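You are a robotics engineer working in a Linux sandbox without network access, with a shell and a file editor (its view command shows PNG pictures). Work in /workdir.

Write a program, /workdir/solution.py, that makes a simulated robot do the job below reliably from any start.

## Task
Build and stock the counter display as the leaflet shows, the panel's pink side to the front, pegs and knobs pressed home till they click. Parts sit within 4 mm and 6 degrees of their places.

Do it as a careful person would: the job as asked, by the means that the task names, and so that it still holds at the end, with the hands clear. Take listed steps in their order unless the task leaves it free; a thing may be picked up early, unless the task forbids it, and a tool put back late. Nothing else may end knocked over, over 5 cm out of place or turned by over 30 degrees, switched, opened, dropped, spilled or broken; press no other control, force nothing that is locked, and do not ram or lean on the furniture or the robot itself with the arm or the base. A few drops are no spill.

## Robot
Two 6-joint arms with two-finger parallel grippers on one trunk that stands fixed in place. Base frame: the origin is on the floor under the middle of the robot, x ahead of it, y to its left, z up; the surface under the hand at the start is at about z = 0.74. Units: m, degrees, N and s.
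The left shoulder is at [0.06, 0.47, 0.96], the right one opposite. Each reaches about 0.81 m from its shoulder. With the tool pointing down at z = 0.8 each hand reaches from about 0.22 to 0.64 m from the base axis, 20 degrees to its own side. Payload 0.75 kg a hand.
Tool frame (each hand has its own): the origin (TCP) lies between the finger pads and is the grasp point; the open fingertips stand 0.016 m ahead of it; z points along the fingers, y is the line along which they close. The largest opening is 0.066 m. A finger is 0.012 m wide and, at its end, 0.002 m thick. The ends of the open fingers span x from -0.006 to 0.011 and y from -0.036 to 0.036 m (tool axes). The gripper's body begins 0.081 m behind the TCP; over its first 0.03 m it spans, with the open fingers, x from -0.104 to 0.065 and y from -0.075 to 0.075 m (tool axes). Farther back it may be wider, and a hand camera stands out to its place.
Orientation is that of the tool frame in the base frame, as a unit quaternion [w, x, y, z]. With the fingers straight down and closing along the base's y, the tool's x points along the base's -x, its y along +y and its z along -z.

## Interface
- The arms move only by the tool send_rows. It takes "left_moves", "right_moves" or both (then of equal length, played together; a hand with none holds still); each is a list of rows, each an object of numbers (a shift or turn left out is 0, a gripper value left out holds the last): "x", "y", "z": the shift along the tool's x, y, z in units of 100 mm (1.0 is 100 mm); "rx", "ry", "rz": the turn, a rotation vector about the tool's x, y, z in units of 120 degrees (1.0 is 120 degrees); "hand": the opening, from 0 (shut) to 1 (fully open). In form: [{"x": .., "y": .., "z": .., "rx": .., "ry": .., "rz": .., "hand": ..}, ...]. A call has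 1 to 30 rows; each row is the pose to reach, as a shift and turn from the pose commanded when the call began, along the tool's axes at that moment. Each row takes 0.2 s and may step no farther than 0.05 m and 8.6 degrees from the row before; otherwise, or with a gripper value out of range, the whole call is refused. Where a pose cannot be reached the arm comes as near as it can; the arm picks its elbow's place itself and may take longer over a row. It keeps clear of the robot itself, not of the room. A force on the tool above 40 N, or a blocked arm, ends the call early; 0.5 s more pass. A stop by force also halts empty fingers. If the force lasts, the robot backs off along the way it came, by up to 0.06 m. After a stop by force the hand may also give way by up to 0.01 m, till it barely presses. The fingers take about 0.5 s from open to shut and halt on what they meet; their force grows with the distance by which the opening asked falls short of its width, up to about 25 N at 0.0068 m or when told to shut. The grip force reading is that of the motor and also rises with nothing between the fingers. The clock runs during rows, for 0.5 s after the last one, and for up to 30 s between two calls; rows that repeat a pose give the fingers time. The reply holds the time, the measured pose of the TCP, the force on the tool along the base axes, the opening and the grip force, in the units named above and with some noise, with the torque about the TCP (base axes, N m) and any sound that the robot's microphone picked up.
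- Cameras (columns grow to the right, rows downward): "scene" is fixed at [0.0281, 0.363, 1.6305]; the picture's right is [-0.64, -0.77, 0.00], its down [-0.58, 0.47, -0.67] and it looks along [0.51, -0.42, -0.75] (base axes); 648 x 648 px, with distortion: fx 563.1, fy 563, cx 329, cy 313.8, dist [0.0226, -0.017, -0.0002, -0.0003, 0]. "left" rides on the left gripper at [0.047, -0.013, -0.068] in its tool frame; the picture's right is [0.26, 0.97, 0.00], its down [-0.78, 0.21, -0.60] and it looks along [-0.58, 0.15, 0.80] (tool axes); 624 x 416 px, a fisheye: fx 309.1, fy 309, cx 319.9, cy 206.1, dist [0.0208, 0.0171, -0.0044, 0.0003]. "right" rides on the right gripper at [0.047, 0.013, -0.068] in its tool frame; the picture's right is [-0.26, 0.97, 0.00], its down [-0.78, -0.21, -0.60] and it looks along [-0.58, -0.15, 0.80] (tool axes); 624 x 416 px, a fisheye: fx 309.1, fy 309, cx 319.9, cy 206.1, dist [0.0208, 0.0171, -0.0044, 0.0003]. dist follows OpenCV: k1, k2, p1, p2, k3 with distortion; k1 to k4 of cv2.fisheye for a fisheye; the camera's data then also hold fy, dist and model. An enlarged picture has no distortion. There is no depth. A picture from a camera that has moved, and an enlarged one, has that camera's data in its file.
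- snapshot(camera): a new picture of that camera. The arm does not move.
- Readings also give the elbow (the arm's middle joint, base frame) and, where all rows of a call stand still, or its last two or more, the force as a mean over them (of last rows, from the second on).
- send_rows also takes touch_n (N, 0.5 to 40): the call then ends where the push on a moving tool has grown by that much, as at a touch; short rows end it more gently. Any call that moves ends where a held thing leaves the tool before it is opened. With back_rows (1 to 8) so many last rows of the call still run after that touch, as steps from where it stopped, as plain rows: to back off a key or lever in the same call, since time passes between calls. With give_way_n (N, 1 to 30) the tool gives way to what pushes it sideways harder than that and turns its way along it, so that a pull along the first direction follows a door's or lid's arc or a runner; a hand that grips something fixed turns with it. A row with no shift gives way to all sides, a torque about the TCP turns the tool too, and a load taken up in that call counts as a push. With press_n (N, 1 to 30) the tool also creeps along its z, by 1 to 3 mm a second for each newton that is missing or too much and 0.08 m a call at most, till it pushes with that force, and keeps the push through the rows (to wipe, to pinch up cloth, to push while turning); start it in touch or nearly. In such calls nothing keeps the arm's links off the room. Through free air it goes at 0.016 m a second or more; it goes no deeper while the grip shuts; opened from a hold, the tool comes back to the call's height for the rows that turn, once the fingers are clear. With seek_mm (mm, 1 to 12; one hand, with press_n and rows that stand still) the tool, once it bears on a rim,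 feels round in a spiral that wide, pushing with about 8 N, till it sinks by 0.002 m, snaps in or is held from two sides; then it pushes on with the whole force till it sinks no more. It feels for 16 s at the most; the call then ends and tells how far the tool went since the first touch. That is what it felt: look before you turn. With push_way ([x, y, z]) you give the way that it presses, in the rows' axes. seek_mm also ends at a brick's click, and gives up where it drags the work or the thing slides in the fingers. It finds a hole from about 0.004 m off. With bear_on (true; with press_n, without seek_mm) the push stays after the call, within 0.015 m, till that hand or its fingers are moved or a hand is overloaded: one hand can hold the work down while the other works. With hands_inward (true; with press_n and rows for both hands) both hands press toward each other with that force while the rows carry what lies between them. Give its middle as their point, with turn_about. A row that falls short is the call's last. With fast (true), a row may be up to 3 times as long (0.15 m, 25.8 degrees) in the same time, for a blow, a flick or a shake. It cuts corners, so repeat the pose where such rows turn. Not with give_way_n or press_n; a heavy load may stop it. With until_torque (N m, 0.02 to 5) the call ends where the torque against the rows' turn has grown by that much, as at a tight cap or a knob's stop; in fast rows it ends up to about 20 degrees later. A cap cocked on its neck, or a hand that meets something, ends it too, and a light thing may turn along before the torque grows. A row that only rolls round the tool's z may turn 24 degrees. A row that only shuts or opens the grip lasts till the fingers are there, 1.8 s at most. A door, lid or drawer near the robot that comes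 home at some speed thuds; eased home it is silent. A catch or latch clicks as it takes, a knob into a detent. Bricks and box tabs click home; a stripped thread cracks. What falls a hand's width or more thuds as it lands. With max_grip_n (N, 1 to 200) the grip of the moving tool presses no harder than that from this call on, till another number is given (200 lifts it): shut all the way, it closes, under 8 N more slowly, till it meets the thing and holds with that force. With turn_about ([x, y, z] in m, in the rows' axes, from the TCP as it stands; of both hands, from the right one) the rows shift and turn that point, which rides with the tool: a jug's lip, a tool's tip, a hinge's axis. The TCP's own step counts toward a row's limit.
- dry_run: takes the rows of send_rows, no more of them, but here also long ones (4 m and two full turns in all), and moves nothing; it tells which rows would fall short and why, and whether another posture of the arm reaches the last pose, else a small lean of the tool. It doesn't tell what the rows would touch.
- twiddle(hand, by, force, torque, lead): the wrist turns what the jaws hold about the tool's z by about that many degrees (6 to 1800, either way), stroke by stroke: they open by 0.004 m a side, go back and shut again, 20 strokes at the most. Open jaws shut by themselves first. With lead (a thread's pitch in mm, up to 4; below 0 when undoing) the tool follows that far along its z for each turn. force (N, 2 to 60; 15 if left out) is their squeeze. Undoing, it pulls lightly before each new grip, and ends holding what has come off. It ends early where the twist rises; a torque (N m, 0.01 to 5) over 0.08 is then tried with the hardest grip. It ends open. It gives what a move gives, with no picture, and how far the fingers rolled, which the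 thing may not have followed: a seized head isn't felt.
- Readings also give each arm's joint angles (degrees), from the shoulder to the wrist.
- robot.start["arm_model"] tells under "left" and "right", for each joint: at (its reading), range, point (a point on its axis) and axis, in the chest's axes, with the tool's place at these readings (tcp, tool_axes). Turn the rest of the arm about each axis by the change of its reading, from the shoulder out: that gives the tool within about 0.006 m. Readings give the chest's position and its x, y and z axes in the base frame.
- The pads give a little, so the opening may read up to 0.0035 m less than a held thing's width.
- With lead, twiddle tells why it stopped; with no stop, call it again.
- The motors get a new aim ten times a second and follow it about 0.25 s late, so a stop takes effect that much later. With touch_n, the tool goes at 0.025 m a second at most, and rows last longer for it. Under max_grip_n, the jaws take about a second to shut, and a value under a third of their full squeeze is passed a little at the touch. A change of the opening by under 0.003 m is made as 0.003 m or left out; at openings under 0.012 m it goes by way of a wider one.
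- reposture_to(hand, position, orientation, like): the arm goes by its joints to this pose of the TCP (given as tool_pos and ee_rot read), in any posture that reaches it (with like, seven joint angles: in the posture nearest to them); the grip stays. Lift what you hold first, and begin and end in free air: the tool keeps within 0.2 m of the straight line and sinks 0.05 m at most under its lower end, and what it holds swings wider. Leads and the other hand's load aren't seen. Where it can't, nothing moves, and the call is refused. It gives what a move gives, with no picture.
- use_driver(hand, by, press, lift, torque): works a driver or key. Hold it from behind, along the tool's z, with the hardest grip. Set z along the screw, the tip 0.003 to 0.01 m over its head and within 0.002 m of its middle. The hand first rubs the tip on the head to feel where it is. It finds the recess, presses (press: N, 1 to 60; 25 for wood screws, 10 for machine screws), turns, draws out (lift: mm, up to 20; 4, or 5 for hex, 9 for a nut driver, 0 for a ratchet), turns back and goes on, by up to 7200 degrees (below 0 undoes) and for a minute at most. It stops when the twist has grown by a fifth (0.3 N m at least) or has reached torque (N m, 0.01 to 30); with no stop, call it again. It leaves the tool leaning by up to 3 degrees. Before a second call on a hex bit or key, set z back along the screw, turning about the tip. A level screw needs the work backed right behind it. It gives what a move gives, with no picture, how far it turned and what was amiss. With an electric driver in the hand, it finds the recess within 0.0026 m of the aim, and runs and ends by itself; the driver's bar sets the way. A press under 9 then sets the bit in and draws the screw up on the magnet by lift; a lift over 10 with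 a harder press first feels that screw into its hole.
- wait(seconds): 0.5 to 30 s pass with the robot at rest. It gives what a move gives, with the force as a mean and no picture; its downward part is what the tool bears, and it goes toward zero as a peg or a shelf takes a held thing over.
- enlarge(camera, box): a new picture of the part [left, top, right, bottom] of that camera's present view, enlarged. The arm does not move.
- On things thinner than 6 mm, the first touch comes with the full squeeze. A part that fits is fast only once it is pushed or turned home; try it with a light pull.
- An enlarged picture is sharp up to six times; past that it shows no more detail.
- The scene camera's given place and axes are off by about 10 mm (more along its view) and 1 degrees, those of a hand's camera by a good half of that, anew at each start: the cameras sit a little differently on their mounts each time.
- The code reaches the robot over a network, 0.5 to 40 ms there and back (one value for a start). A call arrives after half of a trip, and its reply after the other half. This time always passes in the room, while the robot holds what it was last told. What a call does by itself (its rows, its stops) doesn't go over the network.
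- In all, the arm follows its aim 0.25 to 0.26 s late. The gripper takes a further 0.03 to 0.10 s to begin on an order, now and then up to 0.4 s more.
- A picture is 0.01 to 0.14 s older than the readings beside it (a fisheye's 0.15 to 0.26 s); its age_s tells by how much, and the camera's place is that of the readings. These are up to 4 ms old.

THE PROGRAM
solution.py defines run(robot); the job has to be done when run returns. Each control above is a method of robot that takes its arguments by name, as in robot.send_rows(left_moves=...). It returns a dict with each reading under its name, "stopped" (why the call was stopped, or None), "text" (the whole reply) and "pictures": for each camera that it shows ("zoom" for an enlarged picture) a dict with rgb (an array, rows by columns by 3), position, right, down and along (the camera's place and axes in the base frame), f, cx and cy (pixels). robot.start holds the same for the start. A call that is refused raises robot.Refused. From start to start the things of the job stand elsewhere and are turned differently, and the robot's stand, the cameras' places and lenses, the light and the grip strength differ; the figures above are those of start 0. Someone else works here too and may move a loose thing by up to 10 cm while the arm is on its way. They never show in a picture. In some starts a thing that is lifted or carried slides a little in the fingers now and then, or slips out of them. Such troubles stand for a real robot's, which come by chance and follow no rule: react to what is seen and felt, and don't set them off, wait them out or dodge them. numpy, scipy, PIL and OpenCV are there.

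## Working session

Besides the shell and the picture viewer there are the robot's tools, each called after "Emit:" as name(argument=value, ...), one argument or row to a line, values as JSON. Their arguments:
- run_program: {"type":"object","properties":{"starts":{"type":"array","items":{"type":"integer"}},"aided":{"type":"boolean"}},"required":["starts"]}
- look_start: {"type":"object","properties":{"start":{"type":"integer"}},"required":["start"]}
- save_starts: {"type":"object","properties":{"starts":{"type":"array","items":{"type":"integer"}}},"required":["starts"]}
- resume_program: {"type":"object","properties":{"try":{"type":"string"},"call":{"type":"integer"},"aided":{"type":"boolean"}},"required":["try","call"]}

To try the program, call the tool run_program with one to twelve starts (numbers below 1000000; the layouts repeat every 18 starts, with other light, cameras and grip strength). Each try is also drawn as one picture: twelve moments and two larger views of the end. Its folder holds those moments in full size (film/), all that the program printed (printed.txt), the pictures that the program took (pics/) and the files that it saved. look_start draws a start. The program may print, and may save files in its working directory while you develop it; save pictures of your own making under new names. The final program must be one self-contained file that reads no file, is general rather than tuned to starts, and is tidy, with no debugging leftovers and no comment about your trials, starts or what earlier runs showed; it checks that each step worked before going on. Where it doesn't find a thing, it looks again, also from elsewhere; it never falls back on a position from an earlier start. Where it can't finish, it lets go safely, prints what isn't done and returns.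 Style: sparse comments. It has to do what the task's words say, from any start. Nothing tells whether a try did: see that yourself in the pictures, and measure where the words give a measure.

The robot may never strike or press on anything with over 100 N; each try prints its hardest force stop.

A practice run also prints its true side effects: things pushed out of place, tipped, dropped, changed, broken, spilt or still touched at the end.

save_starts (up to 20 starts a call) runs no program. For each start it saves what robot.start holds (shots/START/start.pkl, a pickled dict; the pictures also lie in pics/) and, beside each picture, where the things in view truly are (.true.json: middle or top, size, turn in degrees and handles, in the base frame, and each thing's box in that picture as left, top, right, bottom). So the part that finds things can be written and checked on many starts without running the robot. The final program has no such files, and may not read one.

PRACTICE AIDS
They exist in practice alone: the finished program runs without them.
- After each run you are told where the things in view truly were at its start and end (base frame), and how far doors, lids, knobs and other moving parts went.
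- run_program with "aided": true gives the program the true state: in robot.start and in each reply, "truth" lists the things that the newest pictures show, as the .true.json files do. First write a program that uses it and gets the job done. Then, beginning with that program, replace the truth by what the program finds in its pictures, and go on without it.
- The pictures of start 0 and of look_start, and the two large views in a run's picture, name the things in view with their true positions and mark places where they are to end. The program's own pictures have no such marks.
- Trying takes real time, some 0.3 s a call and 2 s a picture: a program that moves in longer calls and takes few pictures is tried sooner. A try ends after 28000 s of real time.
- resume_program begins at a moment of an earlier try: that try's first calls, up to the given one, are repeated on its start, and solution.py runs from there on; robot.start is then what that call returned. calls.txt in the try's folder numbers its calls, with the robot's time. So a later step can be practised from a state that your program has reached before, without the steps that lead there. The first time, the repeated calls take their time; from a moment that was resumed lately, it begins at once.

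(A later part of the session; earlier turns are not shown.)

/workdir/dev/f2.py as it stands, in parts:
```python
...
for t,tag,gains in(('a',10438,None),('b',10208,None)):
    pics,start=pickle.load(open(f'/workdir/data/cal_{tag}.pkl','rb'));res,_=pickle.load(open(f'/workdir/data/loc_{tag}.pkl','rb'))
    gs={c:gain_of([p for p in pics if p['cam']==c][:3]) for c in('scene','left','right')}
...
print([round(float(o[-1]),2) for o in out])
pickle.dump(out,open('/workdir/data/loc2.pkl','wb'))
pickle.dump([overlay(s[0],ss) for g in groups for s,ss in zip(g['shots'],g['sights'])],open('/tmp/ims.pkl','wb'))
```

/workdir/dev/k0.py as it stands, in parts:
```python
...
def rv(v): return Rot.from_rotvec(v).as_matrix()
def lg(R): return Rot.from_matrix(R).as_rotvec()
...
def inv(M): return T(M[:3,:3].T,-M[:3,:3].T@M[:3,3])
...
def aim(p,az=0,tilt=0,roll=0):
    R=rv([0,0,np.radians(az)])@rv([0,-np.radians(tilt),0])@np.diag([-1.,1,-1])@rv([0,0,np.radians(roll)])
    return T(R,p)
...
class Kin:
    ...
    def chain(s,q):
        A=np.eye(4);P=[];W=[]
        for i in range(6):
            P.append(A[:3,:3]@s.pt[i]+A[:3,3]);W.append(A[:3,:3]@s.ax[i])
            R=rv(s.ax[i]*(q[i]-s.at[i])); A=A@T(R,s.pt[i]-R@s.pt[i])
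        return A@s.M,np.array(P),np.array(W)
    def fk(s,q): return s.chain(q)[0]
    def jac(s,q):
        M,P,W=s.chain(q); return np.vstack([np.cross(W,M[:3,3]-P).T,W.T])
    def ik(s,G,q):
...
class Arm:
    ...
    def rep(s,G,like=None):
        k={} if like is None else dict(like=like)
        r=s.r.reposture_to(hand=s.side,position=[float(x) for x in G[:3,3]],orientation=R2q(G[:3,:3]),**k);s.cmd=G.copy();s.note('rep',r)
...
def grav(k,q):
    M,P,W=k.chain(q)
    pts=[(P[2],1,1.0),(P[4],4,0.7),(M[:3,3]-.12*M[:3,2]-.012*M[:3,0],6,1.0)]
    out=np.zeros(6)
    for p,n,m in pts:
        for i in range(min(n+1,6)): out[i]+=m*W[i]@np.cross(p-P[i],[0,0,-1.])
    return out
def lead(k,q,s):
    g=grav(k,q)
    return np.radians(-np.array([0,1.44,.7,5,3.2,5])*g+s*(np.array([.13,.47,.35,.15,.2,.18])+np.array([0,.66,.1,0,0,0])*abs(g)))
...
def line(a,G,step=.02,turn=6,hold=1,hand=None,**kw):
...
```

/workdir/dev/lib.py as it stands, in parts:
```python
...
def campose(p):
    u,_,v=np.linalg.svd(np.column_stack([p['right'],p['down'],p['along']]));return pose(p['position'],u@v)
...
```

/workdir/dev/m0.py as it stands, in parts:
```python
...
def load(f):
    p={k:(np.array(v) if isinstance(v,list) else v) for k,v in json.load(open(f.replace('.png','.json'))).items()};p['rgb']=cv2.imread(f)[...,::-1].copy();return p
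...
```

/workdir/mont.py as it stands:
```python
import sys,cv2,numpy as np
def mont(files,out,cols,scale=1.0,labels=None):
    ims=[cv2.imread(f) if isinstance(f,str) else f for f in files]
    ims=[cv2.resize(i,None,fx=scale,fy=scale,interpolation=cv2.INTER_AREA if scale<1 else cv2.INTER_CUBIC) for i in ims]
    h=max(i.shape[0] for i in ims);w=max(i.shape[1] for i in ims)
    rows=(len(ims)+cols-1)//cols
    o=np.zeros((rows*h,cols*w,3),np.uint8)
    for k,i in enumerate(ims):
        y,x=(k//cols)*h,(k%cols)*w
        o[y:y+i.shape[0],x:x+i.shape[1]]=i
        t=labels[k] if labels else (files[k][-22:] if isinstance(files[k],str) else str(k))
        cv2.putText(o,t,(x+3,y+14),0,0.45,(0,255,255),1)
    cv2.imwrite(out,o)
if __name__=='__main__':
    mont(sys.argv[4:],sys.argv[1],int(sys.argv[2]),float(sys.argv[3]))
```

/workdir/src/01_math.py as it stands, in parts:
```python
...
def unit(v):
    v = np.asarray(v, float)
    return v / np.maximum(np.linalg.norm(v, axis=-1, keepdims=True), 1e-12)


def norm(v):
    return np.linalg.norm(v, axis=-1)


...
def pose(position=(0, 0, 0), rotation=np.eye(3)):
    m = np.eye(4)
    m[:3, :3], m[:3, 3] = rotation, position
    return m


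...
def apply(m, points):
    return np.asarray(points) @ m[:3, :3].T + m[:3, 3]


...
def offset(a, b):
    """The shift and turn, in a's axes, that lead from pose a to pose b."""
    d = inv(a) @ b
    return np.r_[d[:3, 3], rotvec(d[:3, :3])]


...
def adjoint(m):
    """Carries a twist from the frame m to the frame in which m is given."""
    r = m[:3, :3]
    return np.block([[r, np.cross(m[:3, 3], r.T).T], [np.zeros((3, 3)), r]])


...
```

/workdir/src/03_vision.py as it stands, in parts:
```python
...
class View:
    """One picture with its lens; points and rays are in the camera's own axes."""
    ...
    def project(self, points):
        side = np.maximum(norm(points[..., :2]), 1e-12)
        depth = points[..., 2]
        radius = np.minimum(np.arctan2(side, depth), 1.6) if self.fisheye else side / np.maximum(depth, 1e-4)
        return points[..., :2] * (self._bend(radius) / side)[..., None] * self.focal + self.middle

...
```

View /workdir/v/a.png

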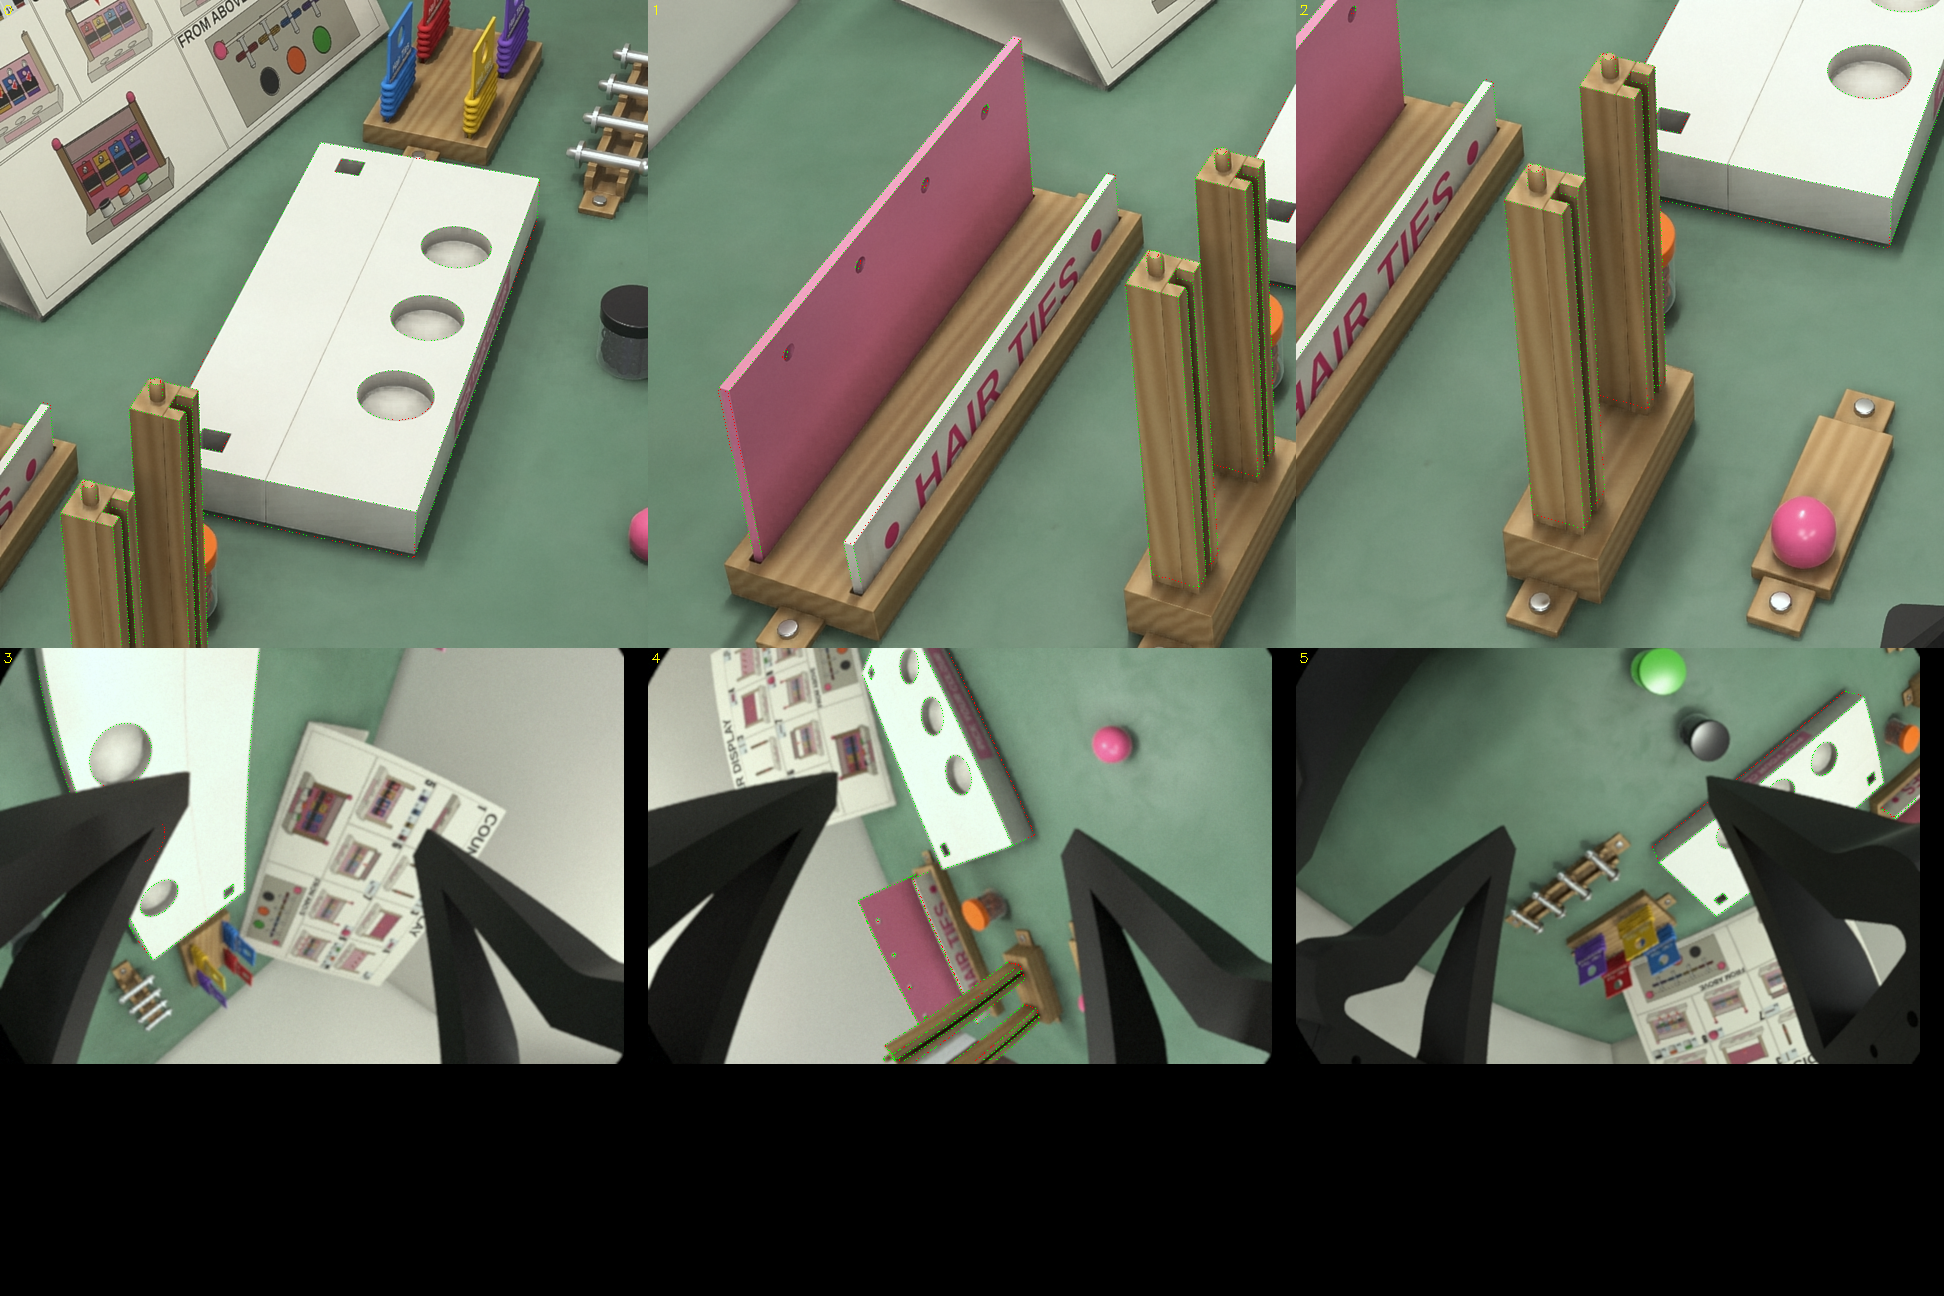

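```bash
cd /workdir/dev; python3 -c "
import json
for t in json.load(open('/workdir/shots/3/pics/000_scene.true.json'))['things']: print(t)" | cut -c1-200 | sed -n '2p;4,6p;10p;13,16p'; cat > f3.py <<'E'
from lib import *
import k0
from scipy.optimize import least_squares
out=pickle.load(open('/workdir/data/loc2.pkl','rb'))
for t,tag in(('a',10438),('b',10208)):
  start=pickle.load(open(f'/workdir/data/loc_{tag}.pkl','rb'))[1]
  for c in('left','right'):
    k=k0.Kin(start,c);D=[o for o in out if o[0]==t and o[1]==c]
    rows=[]
    for o in D:
        T=o[5][c]['pose'];q=k.ik(T,o[5][c]['q'])[0];g=k0.grav(k,q);Jm=k.jac(q);Cr,Cf,H=o[2:5]
        # twist at the camera, camera axes
        A=adjoint(inv(Cr)@pose(T[:3,3]))@Jm
        qc=k.ik(o[6][c=='right'],q)[0]
        rows.append((A,g,offset(Cr,Cf),np.linalg.inv(H)*4+np.diag(np.r_[[.0003]*3,[.001]*3]**2),q,qc-q,T,Cr))
    def fit(name,feat,sds,show=False):
        As=[];ys=[];raw=[]
        for A,g,y,S,q,e,T,Cr in rows:
            M=np.hstack([np.eye(6),adjoint(inv(Cr))[:,:3]]+[A*f for f in feat(g,q,e)]);Wm=np.linalg.inv(np.linalg.cholesky(S));As.append(Wm@M);ys.append(Wm@y);raw.append((M,y,adjoint(inv(T)@Cr),S))
        sd=np.r_[.003,.003,.006,[.006]*3,[.0005]*3,np.repeat(sds,6)];w=np.ones(len(As))
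        for it in range(6):
            Hh=np.diag(1/sd**2)+sum(wi*a.T@a for wi,a in zip(w,As));x=np.linalg.solve(Hh,sum(wi*a.T@y for wi,a,y in zip(w,As,ys)));chi=np.array([np.sum((y-a@x)**2) for a,y in zip(As,ys)]);w=1/(1+chi/20)
        r=np.array([Ad@(y-M@x) for M,y,Ad,S in raw]);print(t,c,name,'chi med %.1f'%np.median(chi),'tcp res mm',np.percentile(norm(r[:,:3]),[50,80]).round(4)*1e3,'deg',(np.percentile(norm(r[:,3:]),[50,80])/DEG).round(2))
        if show: print('   mount',x[:3]*1e3,x[3:6]/DEG);print((x[9:].reshape(-1,6)/DEG).round(2))
    one=np.ones(6)
    fit('off',lambda g,q,e:[one],[.03])
    fit('off+g',lambda g,q,e:[one,g],[.03,.1])
    fit('off+g+sgn',lambda g,q,e:[one,g,np.tanh(g/.01)],[.03,.1,.01],True)
    fit('off+g+sgn+q',lambda g,q,e:[one,g,np.tanh(g/.01),q-k.at],[.03,.1,.01,.01])
    fit('off+g+sgn+e',lambda g,q,e:[one,g,np.tanh(g/.01),e],[.03,.1,.01,.5])
E
python3 f3.py
```

```text
{'name': 'grooved post', 'centre': [0.555, 0.28, 0.854], 'size': [0.024, 0.022, 0.221], 'yaw': -180.0, 'tilt': 0, 'foot_top_z': [0.744, 0.965], 'box': [226, 421, 264, 553]}
{'name': 'pink peg panel', 'centre': [0.746, 0.2, 0.81], 'size': [0.273, 0.132, 0.005], 'yaw': -90.0, 'tilt': 92, 'foot_top_z': [0.744, 0.876], 'box': [57, 332, 187, 552]}
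{'name': 'header sign', 'centre': [0.695, 0.2, 0.769], 'size': [0.273, 0.005, 0.05], 'yaw': -90.0, 'tilt': 0, 'foot_top_z': [0.744, 0.794], 'box': [108, 389, 223, 565]}
{'name': 'red hair tie card', 'centre': [0.625, -0.442, 0.784], 'size': [0.056, 0.01, 0.082], 'yaw': -90.0, 'tilt': 0, 'foot_top_z': [0.743, 0.825], 'box': [375, 198, 389, 247]}
{'name': 'black elastics tub', 'centre': [0.41, -0.153, 0.761], 'size': [0.042, 0.042, 0.042], 'yaw': 78.0, 'tilt': 0, 'foot_top_z': [0.74, 0.782], 'box': [450, 339, 481, 378]}
{'name': 'pink post knob', 'centre': [0.46, 0.248, 0.76], 'size': [0.028, 0.028, 0.025], 'yaw': -90.0, 'tilt': 0, 'foot_top_z': [0.748, 0.773]}
{'name': 'pink post knob', 'centre': [0.361, 0.002, 0.752], 'size': [0.028, 0.028, 0.025], 'yaw': 44.0, 'tilt': 0, 'foot_top_z': [0.74, 0.765], 'box': [464, 432, 486, 455]}
{'name': 'display peg', 'centre': [0.466, -0.331, 0.761], 'size': [0.019, 0.019, 0.06], 'yaw': -90.0, 'tilt': 90, 'foot_top_z': [0.751, 0.771], 'box': [437, 279, 475, 294]}
{'name': 'display peg', 'centre': [0.466, -0.377, 0.761], 'size': [0.019, 0.019, 0.06], 'yaw': -90.0, 'tilt': 90, 'foot_top_z': [0.751, 0.771], 'box': [445, 264, 481, 279]}
a left off chi med 17.4 tcp res mm [2.2 3. ] deg [0.39 0.45]
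a left off+g chi med 15.2 tcp res mm [2.2 3. ] deg [0.38 0.49]
a left off+g+sgn chi med 15.4 tcp res mm [2.3 3. ] deg [0.38 0.5 ]
   mount [ 3.4934 -2.301  15.4222] [0.3655 0.3032 0.1396]
[[-0.3   0.17 -0.01  0.17  1.52  0.97]
 [ 0.   -0.   -0.22  1.79  4.4   0.76]
 [ 0.    0.02 -0.    0.07 -0.09  0.12]]
a left off+g+sgn+q chi med 12.7 tcp res mm [2. 3.] deg [0.39 0.51]
a left off+g+sgn+e chi med 12.1 tcp res mm [2.1 3. ] deg [0.39 0.47]
a right off chi med 8.3 tcp res mm [1.5 2.4] deg [0.34 0.46]
a right off+g chi med 10.4 tcp res mm [1.3 2.4] deg [0.33 0.46]
a right off+g+sgn chi med 10.0 tcp res mm [1.3 2.4] deg [0.33 0.45]
   mount [ 2.5318 -0.5333 -0.0189] [0.0907 0.4353 0.0952]
[[-0.16  0.43 -0.32 -0.27  1.37 -3.23]
 [ 0.   -0.15 -0.35 -1.67  3.87 -0.1 ]
 [ 0.    0.05 -0.04 -0.02 -0.06 -0.01]]
a right off+g+sgn+q chi med 7.5 tcp res mm [1.4 2.3] deg [0.31 0.42]
a right off+g+sgn+e chi med 8.9 tcp res mm [1.3 2.4] deg [0.3  0.42]
b left off chi med 5.4 tcp res mm [1.5 2.4] deg [0.24 0.35]
b left off+g chi med 6.3 tcp res mm [1.6 2.6] deg [0.26 0.35]
b left off+g+sgn chi med 6.3 tcp res mm [1.6 2.6] deg [0.26 0.35]
   mount [ 3.4104 -1.2436 -4.1168] [ 0.2561 -0.0755 -0.0626]
[[ 0.16 -0.28  0.19 -0.54 -0.45 -0.79]
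 [ 0.   -0.11  0.81  2.86  0.13 -0.41]
 [ 0.   -0.03  0.02  0.01  0.   -0.02]]
b left off+g+sgn+q chi med 4.9 tcp res mm [1.6 2.8] deg [0.27 0.33]
b left off+g+sgn+e chi med 4.9 tcp res mm [1.7 2.5] deg [0.23 0.35]
b right off chi med 6.5 tcp res mm [1.6 2.2] deg [0.3  0.48]
b right off+g chi med 5.9 tcp res mm [1.7 2.1] deg [0.29 0.48]
b right off+g+sgn chi med 6.0 tcp res mm [1.7 2.1] deg [0.29 0.48]
   mount [ 2.1999  4.911  11.0706] [ 0.4437 -0.1011 -0.0287]
[[-0.43 -0.    0.14  1.29 -0.48  1.7 ]
 [ 0.   -0.13  0.32 -2.94 -0.97 -0.2 ]
 [ 0.   -0.    0.02  0.   -0.04 -0.01]]
b right off+g+sgn+q chi med 6.2 tcp res mm [1.6 2.1] deg [0.3  0.47]
b right off+g+sgn+e chi med 5.6 tcp res mm [1.6 2.2] deg [0.31 0.44]
```

```bash
cd /workdir/dev; python3 -c "
from lib import *
import k0
for s in (3,16):
  d=pickle.load(open(f'/workdir/shots/{s}/start.pkl','rb'))
  for c in ('left','right'):
    k=k0.Kin(d,c);M,P,W=k.chain(np.zeros(6))
    print(s,c,(k.at/DEG).round(1));print(np.c_[P,W].round(4));print(M[:3].round(4))
    break
print({k:v for k,v in d['arm_model'].items() if k not in('left','right')}, d['arm_model']['left'].keys())
print([k for k in d])
pics,start=pickle.load(open('/workdir/data/cal_10438.pkl','rb'))
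k=k0.Kin(start,'left')
print(np.array([offset(k.fk(p['arms']['left']['q']),p['arms']['left']['pose']) for p in pics if p['cam']=='left']).std(0))
"
```

```text
3 left [-32.1   2.3  90.4  -0.1  89.4 -32.1]
[[ 0.06    0.47    0.9119  0.      0.     -1.    ]
 [ 0.06    0.47    0.96    0.      1.      0.    ]
 [ 0.1196  0.47    1.26    0.      1.     -0.    ]
 [ 0.1195  0.47    1.46    0.     -0.     -1.    ]
 [ 0.1195  0.4701  1.56    0.      1.     -0.0001]
 [ 0.1195  0.47    1.6647  0.     -0.0001 -1.    ]]
[[ 1.      0.0008 -0.0008  0.1194]
 [-0.0008  1.      0.0001  0.47  ]
 [ 0.0008 -0.0001  1.      1.7597]]
16 left [52.9 21.8 65.4 -0.  93.6 52.8]
[[ 0.06    0.47    0.912   0.      0.     -1.    ]
 [ 0.06    0.47    0.96    0.0001  1.      0.    ]
 [ 0.1196  0.4699  1.26    0.0001  1.     -0.    ]
 [ 0.1196  0.47    1.4599 -0.0001 -0.     -1.    ]
 [ 0.1196  0.47    1.5599  0.      1.      0.    ]
 [ 0.1195  0.47    1.6646 -0.0001  0.0001 -1.    ]]
[[ 1.      0.0009 -0.0007  0.1195]
 [-0.0009  1.     -0.0001  0.47  ]
 [ 0.0007  0.0001  1.      1.7596]]
{} dict_keys(['at', 'range', 'point', 'axis', 'slides', 'tcp', 'tool_axes'])
['stopped', 'text', 't', 'left_tool_pos', 'left_ee_rot', 'left_wrist_force', 'left_torque', 'left_grip_width', 'left_grasp_force', 'left_joint angles', 'left_elbow', 'right_tool_pos', 'right_ee_rot', 'right_wrist_force', 'right_torque', 'right_grip_width', 'right_grasp_force', 'right_joint angles', 'right_elbow', 'chest position', 'chest axes', 'pictures', 'arm_model']
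[0.0003 0.0003 0.0003 0.0012 0.0011 0.0011]
```

```bash
cd /workdir/dev; cat >> lib.py <<'E'
def rectify(view,place,us,vs,sc,step=10,gam=1,lab=1):
    """place: plane frame in camera; picture of the plane (u right, v up), mm"""
    U,V=np.meshgrid(np.arange(us[0],us[1],1/sc),np.arange(vs[1],vs[0],-1/sc))
    px=view.project(apply(place,np.stack([U,V,0*U],-1)*MM)).astype(np.float32)
    im=(255*np.clip(cv2.remap(view.rgb,px[...,0],px[...,1],cv2.INTER_CUBIC),0,1)[...,::-1]**gam).astype(np.uint8).copy();g=im.copy()
    for u in range(-(-us[0]//step)*step,us[1],step):
        x=int((u-us[0])*sc);cv2.line(g,(x,0),(x,9999),(255,255,0) if u else (0,0,255),1)
        if u%(step*lab)==0: cv2.putText(im,str(u),(x+1,10),0,.35,(0,255,255));cv2.putText(g,str(u),(x+1,10),0,.35,(0,255,255))
    for v in range(-(-vs[0]//step)*step,vs[1],step):
        y=int((vs[1]-v)*sc);cv2.line(g,(0,y),(9999,y),(255,255,0) if v else (0,0,255),1)
        if v%(step*lab)==0: cv2.putText(im,str(v),(1,y-1),0,.35,(0,255,255));cv2.putText(g,str(v),(1,y-1),0,.35,(0,255,255))
    return cv2.addWeighted(im,.7,g,.3,0)
E
cat > m3.py <<'E'
from lib import *
P=pickle.load(open('/workdir/data/grip0.pkl','rb'));C=campose(pickle.load(open('/workdir/shots/0/start.pkl','rb'))['pictures']['scene'])
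ims=[]
for i,R in((4,np.c_[X,Z,-Y]),(0,np.c_[Y,Z,X])):
    ims.append(rectify(View(P[i]),inv(C)@P[i]['right']['pose']@pose(rotation=R),(-130,110),(-260,40),2.4,10,.5,2))
out=pickle.load(open('/workdir/data/loc2.pkl','rb'))
for t,tag in(('a',10438),('b',10208)):
    pics,_=pickle.load(open(f'/workdir/data/cal_{tag}.pkl','rb'));C=[o for o in out if o[:2]==(t,'scene')][0][3]
    ims.append(rectify(View(pics[0]),inv(C)@pose((0,0,.833)),(0,400),(-700,700),.51,50,.6,2))
cv2.imwrite('/workdir/v/a.png',np.hstack([i[:714] for i in ims]))
E
python3 m3.py
```

```text
(no output)
```

View /workdir/v/a.png

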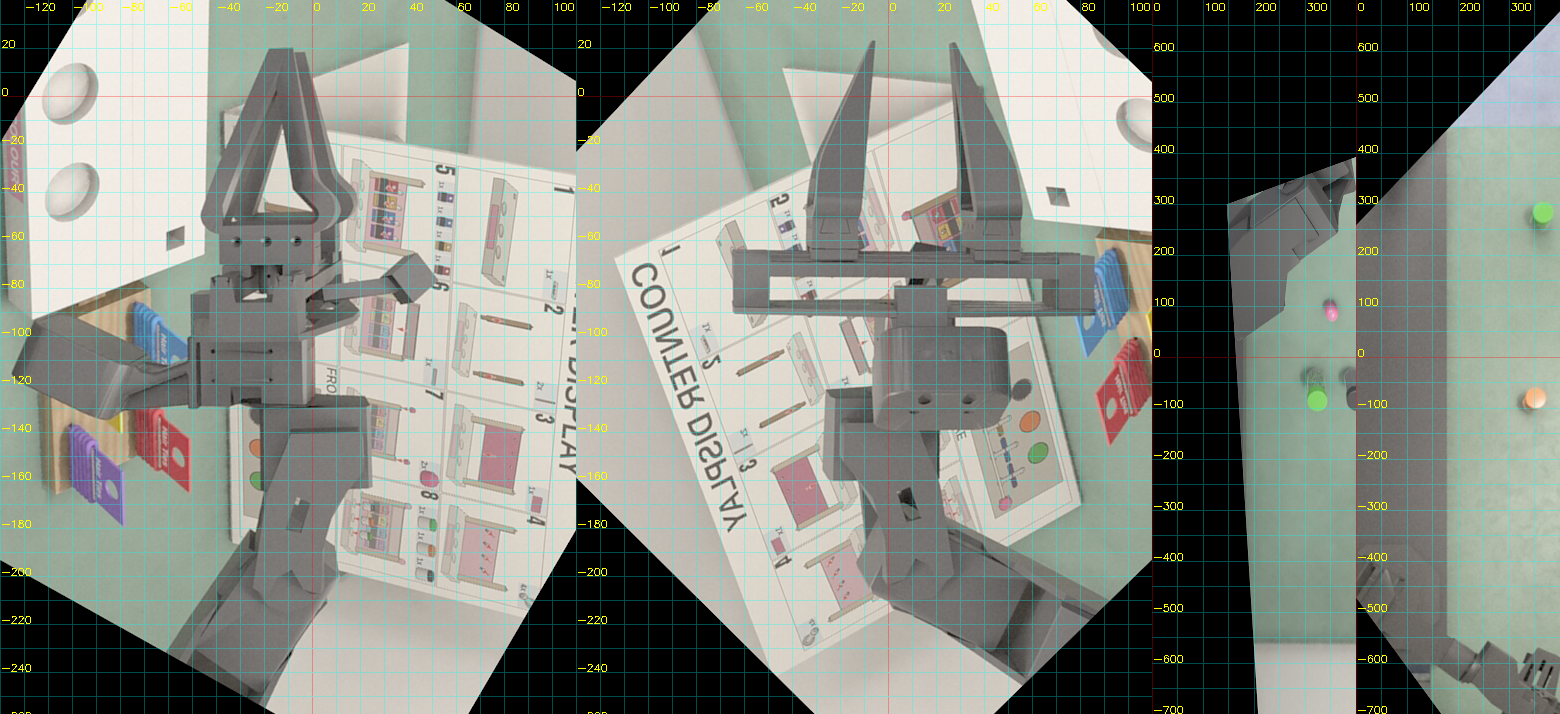

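```bash
cd /workdir/dev; cat > m4.py <<'E'
from lib import *
out=pickle.load(open('/workdir/data/loc2.pkl','rb'))
V={}
for t,tag in(('a',10438),('b',10208)):
    pics,_=pickle.load(open(f'/workdir/data/cal_{tag}.pkl','rb'));C=[o for o in out if o[:2]==(t,'scene')][0][3];V[t]=(inv(C),[View(p) for p in pics[:8]])
I,v=V['b'];Ia,va=V['a'];F=np.c_[-Y,Z,-X];U=np.c_[-Y,X,Z]
ims=[rectify(v[4],I@pose((.564,-.358,.825),F),(-40,40),(-80,10),6,5,1,2),
rectify(v[5],I@pose((.466,-.377,.761),U),(-40,40),(-45,45),6,5,1,2),
rectify(va[5],Ia@pose((.466,-.331,.761),np.c_[X,unit([0,-.75,.6]),np.cross(X,unit([0,-.75,.6]))]),(-40,40),(-45,45),6,5,1,2),
rectify(va[4],Ia@pose((.565,-.358,.825),np.c_[-X,Z,Y]),(-40,40),(-80,10),6,5,1,2)]
a=np.hstack(ims)
b=rectify(v[0],I@pose((0,0,.755),U),(-450,600),(350,1080),1.0,20,1,5)
c=cv2.resize(np.ascontiguousarray((va[5].rgb[...,::-1]*255).astype(np.uint8)),(730,730))
b=np.hstack([b,c]);b=np.pad(b,((0,0),(0,a.shape[1]-b.shape[1]),(0,0)))
cv2.imwrite('/workdir/v/a.png',np.vstack([a,b]))
E
python3 m4.py
```

```text
(no output)
```

View /workdir/v/a.png

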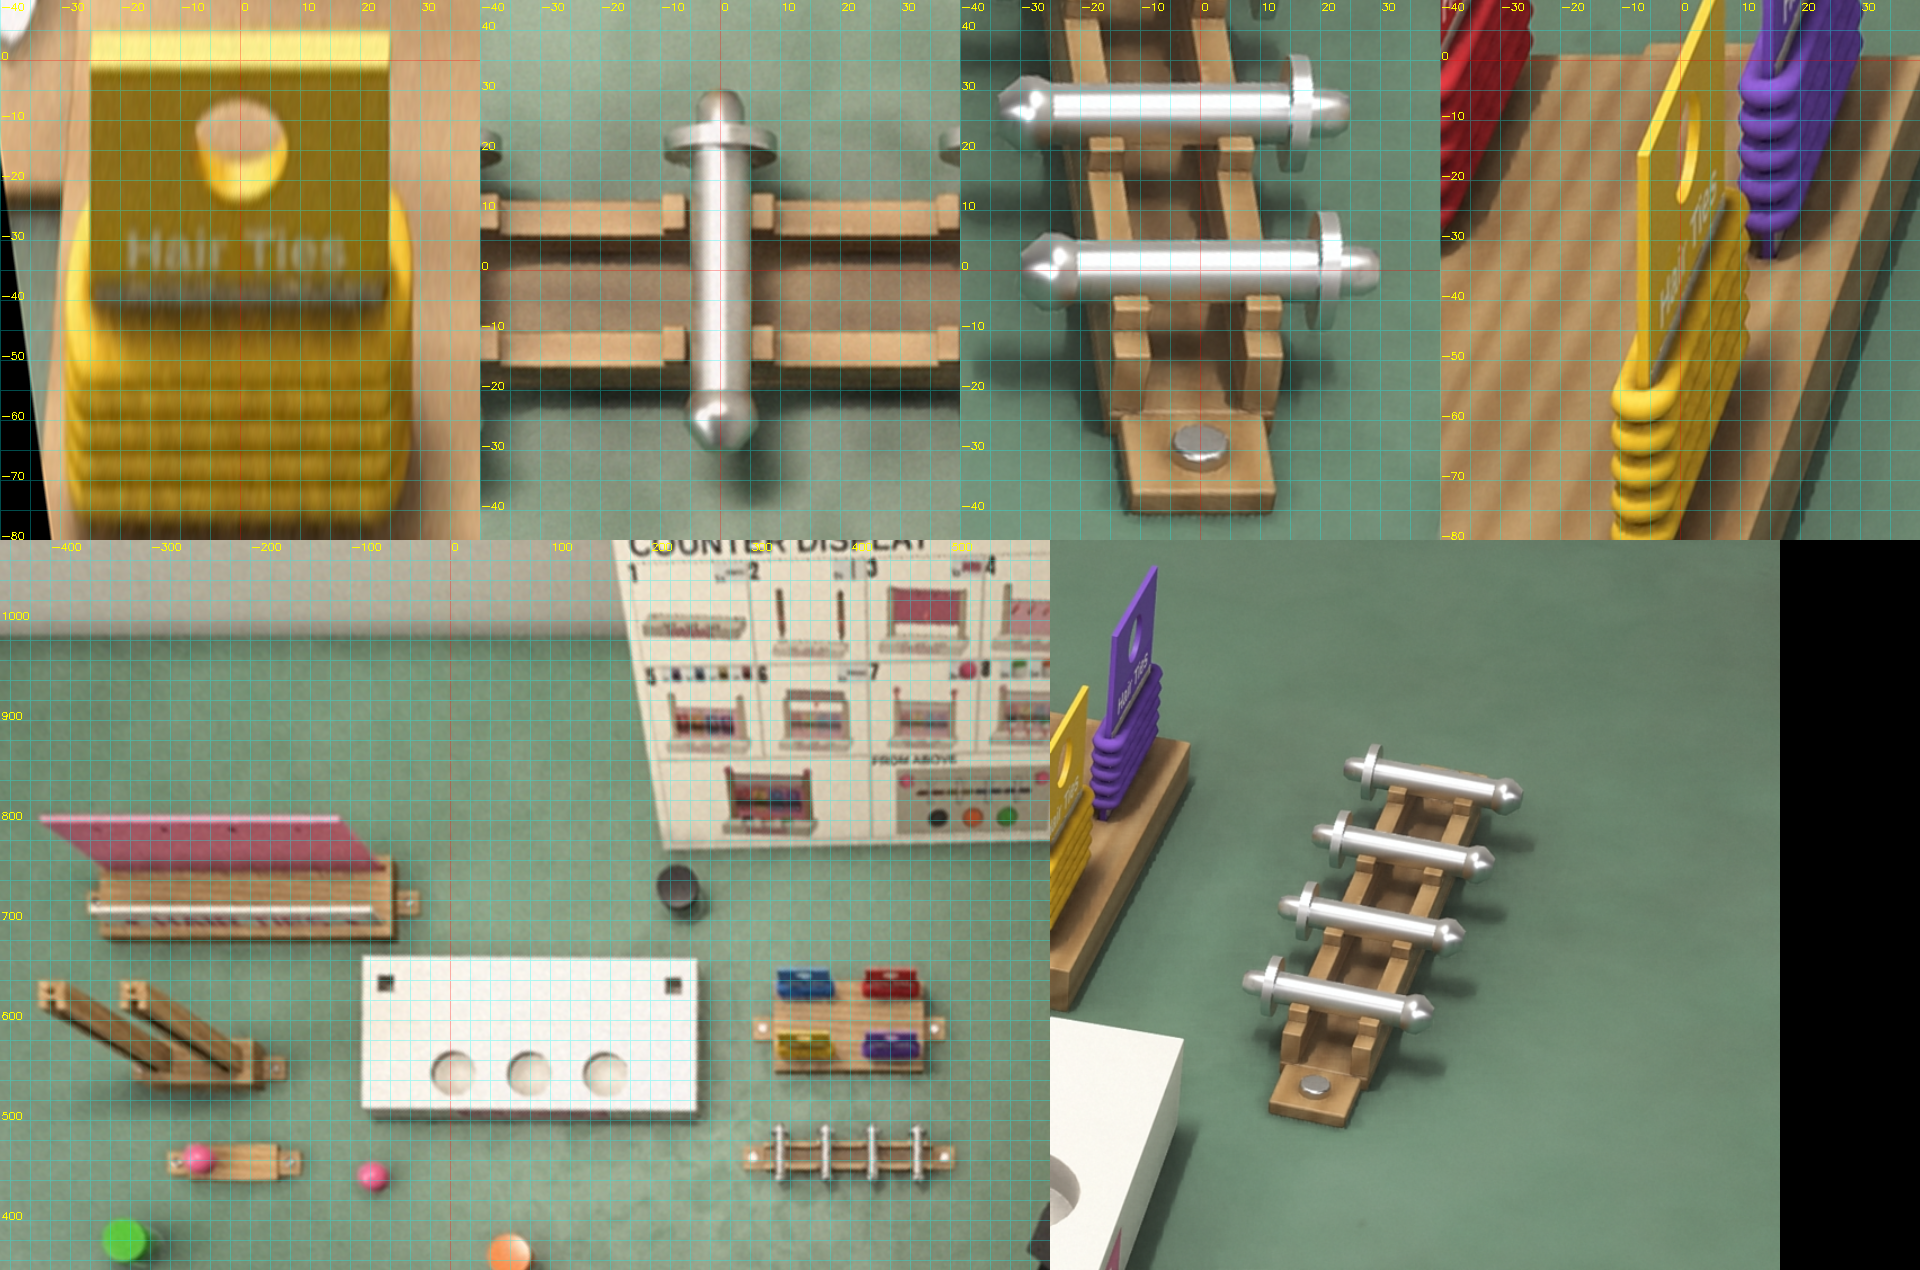

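```bash
cd /workdir; cat > solution.py <<'E'
import sys; sys.path.insert(0,'/workdir/dev')
from k0 import *
def run(robot):
    log=[];R=Arm(robot,'right',log)
    G=aim([.42,-.12,.98],30,40,20);R.rep(G);line(R,G)
    q0=R.k.ik(G,R.q)[0];c=q0+lead(R.k,q0,0);band=lead(R.k,q0,1)-lead(R.k,q0,0);D=[]
    amp=band+np.radians([.35,.35,.35,.8,.8,.8])
    tri=np.r_[np.linspace(0,1,11)[1:],np.linspace(1,-1,21)[1:],np.linspace(-1,1,21)[1:],np.linspace(1,0,11)[1:]]
    for f in tri:
        R.rows([R.k.fk(c+f*amp)]*2);D.append((f*amp,R.k.ik(R.pose,R.q)[0]-q0,R.q-q0,R.F))
    pickle.dump((D,band),open('/workdir/data/hys.pkl','wb'))
E
```

```text
(no output)
```

Emit:
run_program(
  starts=[3],
)

```text
start 3: the program ran to its end; ended at 58 s after 62 calls; force stops 0; side effects: none; picture: runs/011_start3/film.png
truly, at the start (base frame, m): display base middle [0.566, -0.106, 0.757], turned -87.0 degrees; grooved post middle [0.555, 0.28, 0.854], turned -180.0 degrees; grooved post middle [0.555, 0.21, 0.854], turned -180.0 degrees; pink peg panel middle [0.746, 0.2, 0.81], turned -90.0 degrees; header sign middle [0.695, 0.2, 0.769], turned -90.0 degrees; red hair tie card middle [0.625, -0.442, 0.784], turned -90.0 degrees; yellow hair tie card middle [0.565, -0.358, 0.784], turned -90.0 degrees; blue hair tie card middle [0.625, -0.358, 0.784], turned -90.0 degrees; purple hair tie card middle [0.565, -0.442, 0.784], turned -90.0 degrees; black elastics tub middle [0.41, -0.153, 0.761], turned 78.0 degrees; orange elastics tub middle [0.589, 0.129, 0.761], turned -105.0 degrees; green elastics tub middle [0.328, -0.154, 0.761], turned -139.0 degrees; pink post knob middle [0.46, 0.248, 0.76], turned -90.0 degrees; pink post knob middle [0.361,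 0.002, 0.752], turned 44.0 degrees; display peg middle [0.466, -0.331, 0.761], turned -90.0 degrees; display peg middle [0.466, -0.377, 0.761], turned -90.0 degrees
truly, at the end (base frame, m): display base middle [0.566, -0.106, 0.757], turned -87.0 degrees; grooved post middle [0.555, 0.28, 0.854], turned -180.0 degrees; grooved post middle [0.555, 0.21, 0.854], turned -180.0 degrees; pink peg panel middle [0.746, 0.2, 0.81], turned -90.0 degrees; header sign middle [0.695, 0.2, 0.769], turned -90.0 degrees; red hair tie card middle [0.625, -0.442, 0.784], turned -90.0 degrees; yellow hair tie card middle [0.565, -0.358, 0.784], turned -90.0 degrees; blue hair tie card middle [0.625, -0.358, 0.784], turned -90.0 degrees; purple hair tie card middle [0.565, -0.442, 0.784], turned -90.0 degrees; black elastics tub middle [0.41, -0.153, 0.761], turned 78.0 degrees; orange elastics tub middle [0.589, 0.129, 0.761], turned -105.0 degrees; green elastics tub middle [0.328, -0.154, 0.761], turned -139.0 degrees; pink post knob middle [0.46, 0.248, 0.76], turned -90.0 degrees; pink post knob middle [0.361, 0.002, 0.752], turned 44.0 degrees; display peg middle [0.466, -0.331, 0.761], turned -90.0 degrees; display peg middle [0.466, -0.377, 0.761], turned -90.0 degrees
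```

```bash
cd /workdir/dev; python3 -c "
from lib import *
D,b=pickle.load(open('/workdir/data/hys.pkl','rb'));print(b/DEG)
ims=[]
for j in range(6):
    im=np.full((300,300,3),255,np.uint8);m=abs(np.array([d[0][j] for d in D])).max()*1.3
    cv2.line(im,(0,150),(300,150),(200,200,200));cv2.line(im,(150,0),(150,300),(200,200,200));cv2.line(im,(0,300),(300,0),(220,220,220))
    for k,col in((1,(0,0,255)),(2,(255,100,0))):
        p=np.array([[150+150*d[0][j]/m,150-150*d[k][j]/m] for d in D]).astype(np.int32);cv2.polylines(im,[p],False,col)
    cv2.putText(im,'J%d +-%.2f'%(j+1,m/DEG),(5,30),0,.5,0);ims.append(im)
cv2.imwrite('/workdir/v/a.png',np.hstack(ims))"
```

```text
[0.13   0.999  0.4026 0.15   0.2    0.18  ]
```

View /workdir/v/a.png

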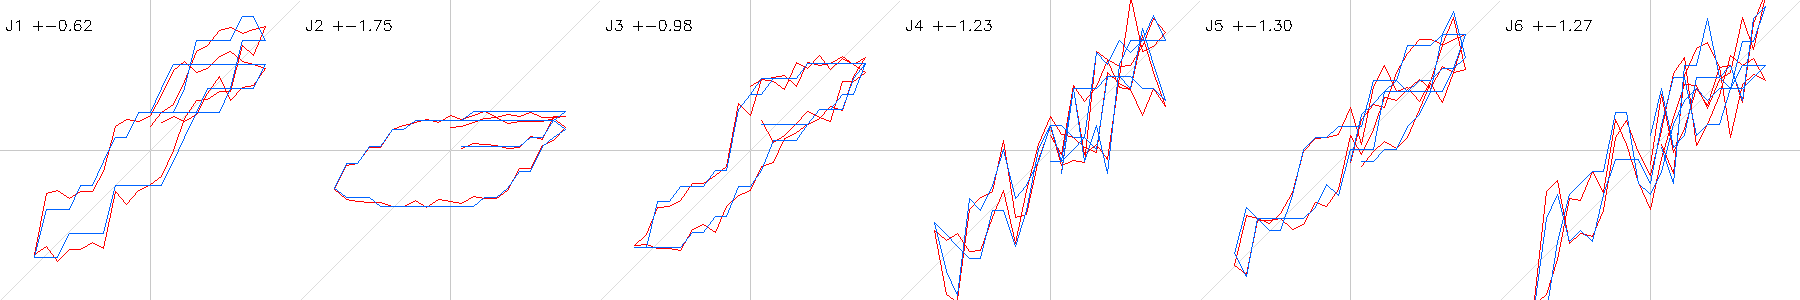

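```bash
cd /workdir/dev; cat > h1.py <<'E'
from k0 import *
D,b=pickle.load(open('/workdir/data/hys.pkl','rb'))
k=Kin(pickle.load(open('/workdir/shots/3/start.pkl','rb')),'right')
G=aim([.42,-.12,.98],30,40,20);q0=k.ik(G,k.at)[0];c=q0+lead(k,q0,0);print(np.degrees(q0))
C=[k.fk(c+d[0]) for d in D];M=np.array([(d[1]+d[2])/2 for d in D])
def test(name,f):
    E=np.array([k.ik(T(f(x[:3,:3]),x[:3,3]),c)[0]-c for x in C]);print(name,np.degrees(np.diff(M-E,axis=0).std(0)).round(3))
test('none',lambda R:R)
for st in(.01,.005,.002): test('quat%g'%st,lambda R:Rot.from_quat(np.round(Rot.from_matrix(R).as_quat()/st)*st).as_matrix())
for st in(1,.5):
  for seq in('xyz','zyx','XYZ','ZYZ'): test(seq+str(st),lambda R:Rot.from_euler(seq,np.round(Rot.from_matrix(R).as_euler(seq,degrees=True)/st)*st,degrees=True).as_matrix())
test('rv',lambda R:rv(np.round(lg(R),2)))
for x,m in list(zip(C,M))[10:32]: print(Rot.from_matrix(x[:3,:3]).as_quat(),Rot.from_matrix(k.fk(c+m)[:3,:3]).as_quat(),(k.fk(c+m)[:3,3]-x[:3,3]).round(4)*1e3)
E
python3 h1.py
```

```text
[ 48.946    8.2552 104.3366 -23.7036  31.1955  55.2807]
none [0.061 0.13  0.081 0.314 0.172 0.318]
quat0.01 [0.244 0.175 0.329 1.319 0.56  1.405]
quat0.005 [0.124 0.159 0.289 0.662 0.483 0.721]
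quat0.002 [0.087 0.136 0.113 0.382 0.239 0.437]
xyz1 [0.181 0.203 0.407 0.981 0.707 0.86 ]
zyx1 [0.176 0.183 0.359 0.966 0.633 1.134]
XYZ1 [0.176 0.183 0.359 0.966 0.633 1.134]
ZYZ1 [0.123 0.188 0.379 0.902 0.627 0.978]
xyz0.5 [0.158 0.148 0.18  0.782 0.342 0.746]
zyx0.5 [0.104 0.16  0.274 0.693 0.429 0.836]
XYZ0.5 [0.104 0.16  0.274 0.693 0.429 0.836]
ZYZ0.5 [0.095 0.147 0.216 0.586 0.339 0.641]
rv [0.109 0.149 0.223 0.62  0.403 0.678]
[-0.0734  0.9403  0.1438  0.2995] [-0.0713  0.9384  0.149   0.3037] [ 0.2 -0.3  7.4]
[-0.0743  0.9394  0.1449  0.3018] [-0.0729  0.938   0.1481  0.3047] [-0.3 -0.6  5.6]
[-0.0751  0.9384  0.1461  0.3041] [-0.0749  0.9367  0.1504  0.3071] [-0.4  0.6  4.5]
[-0.076   0.9374  0.1472  0.3064] [-0.0773  0.9364  0.1502  0.3075] [-1.2  0.5  2.5]
[-0.0768  0.9364  0.1483  0.3086] [-0.0784  0.9363  0.1492  0.308 ] [-1.6  0.1  0.7]
[-0.0776  0.9354  0.1494  0.3109] [-0.0789  0.9363  0.1492  0.3079] [-2.3  0.1 -1. ]
[-0.0785  0.9344  0.1505  0.3132] [-0.0783  0.9358  0.1469  0.3109] [-1.8 -0.6 -2.3]
[-0.0793  0.9334  0.1516  0.3155] [-0.079   0.9354  0.1471  0.3115] [-2.4 -0.7 -4. ]
[-0.0801  0.9324  0.1527  0.3178] [-0.0827  0.9336  0.1492  0.3151] [-1.8 -0.1 -4.2]
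[-0.081   0.9313  0.1537  0.3201] [-0.0835  0.934   0.1485  0.3142] [-2.2 -0.6 -6. ]
[-0.0818  0.9303  0.1548  0.3224] [-0.0835  0.9332  0.1489  0.3161] [-2.3 -0.6 -7.1]
[-0.0826  0.9292  0.1559  0.3247] [-0.0835  0.9317  0.1504  0.3201] [-0.9  0.3 -6.1]
[-0.0835  0.9282  0.1569  0.327 ] [-0.0842  0.9314  0.1501  0.3207] [-1.3  0.2 -7.7]
[-0.0843  0.9271  0.1579  0.3293] [-0.0839  0.9312  0.1523  0.3204] [-1.5  0.2 -8.6]
[-0.0851  0.926   0.159   0.3316] [-0.0882  0.9294  0.1524  0.3243] [-0.8  0.3 -9.5]
[-0.0859  0.925   0.16    0.3338] [-0.0885  0.9279  0.1551  0.3273] [-1.   0.9 -8.7]
[-0.0868  0.9239  0.161   0.3361] [-0.0887  0.9276  0.1554  0.3281] [ -1.1   0.8 -10.1]
[-0.0876  0.9228  0.162   0.3385] [-0.089   0.9264  0.1538  0.3321] [ -0.8  -0.1 -10. ]
[-0.0884  0.9217  0.163   0.3408] [-0.089   0.9259  0.1549  0.3328] [ -1.    0.5 -10.4]
[-0.0892  0.9206  0.164   0.3431] [-0.0919  0.9239  0.1586  0.3358] [-0.6  0.6 -9.1]
[-0.0884  0.9217  0.163   0.3408] [-0.0923  0.9231  0.1598  0.3373] [ 0.1  0.9 -5.8]
[-0.0876  0.9228  0.162   0.3385] [-0.0878  0.9248  0.1577  0.335 ] [ 0.6 -0.6 -4.6]
```

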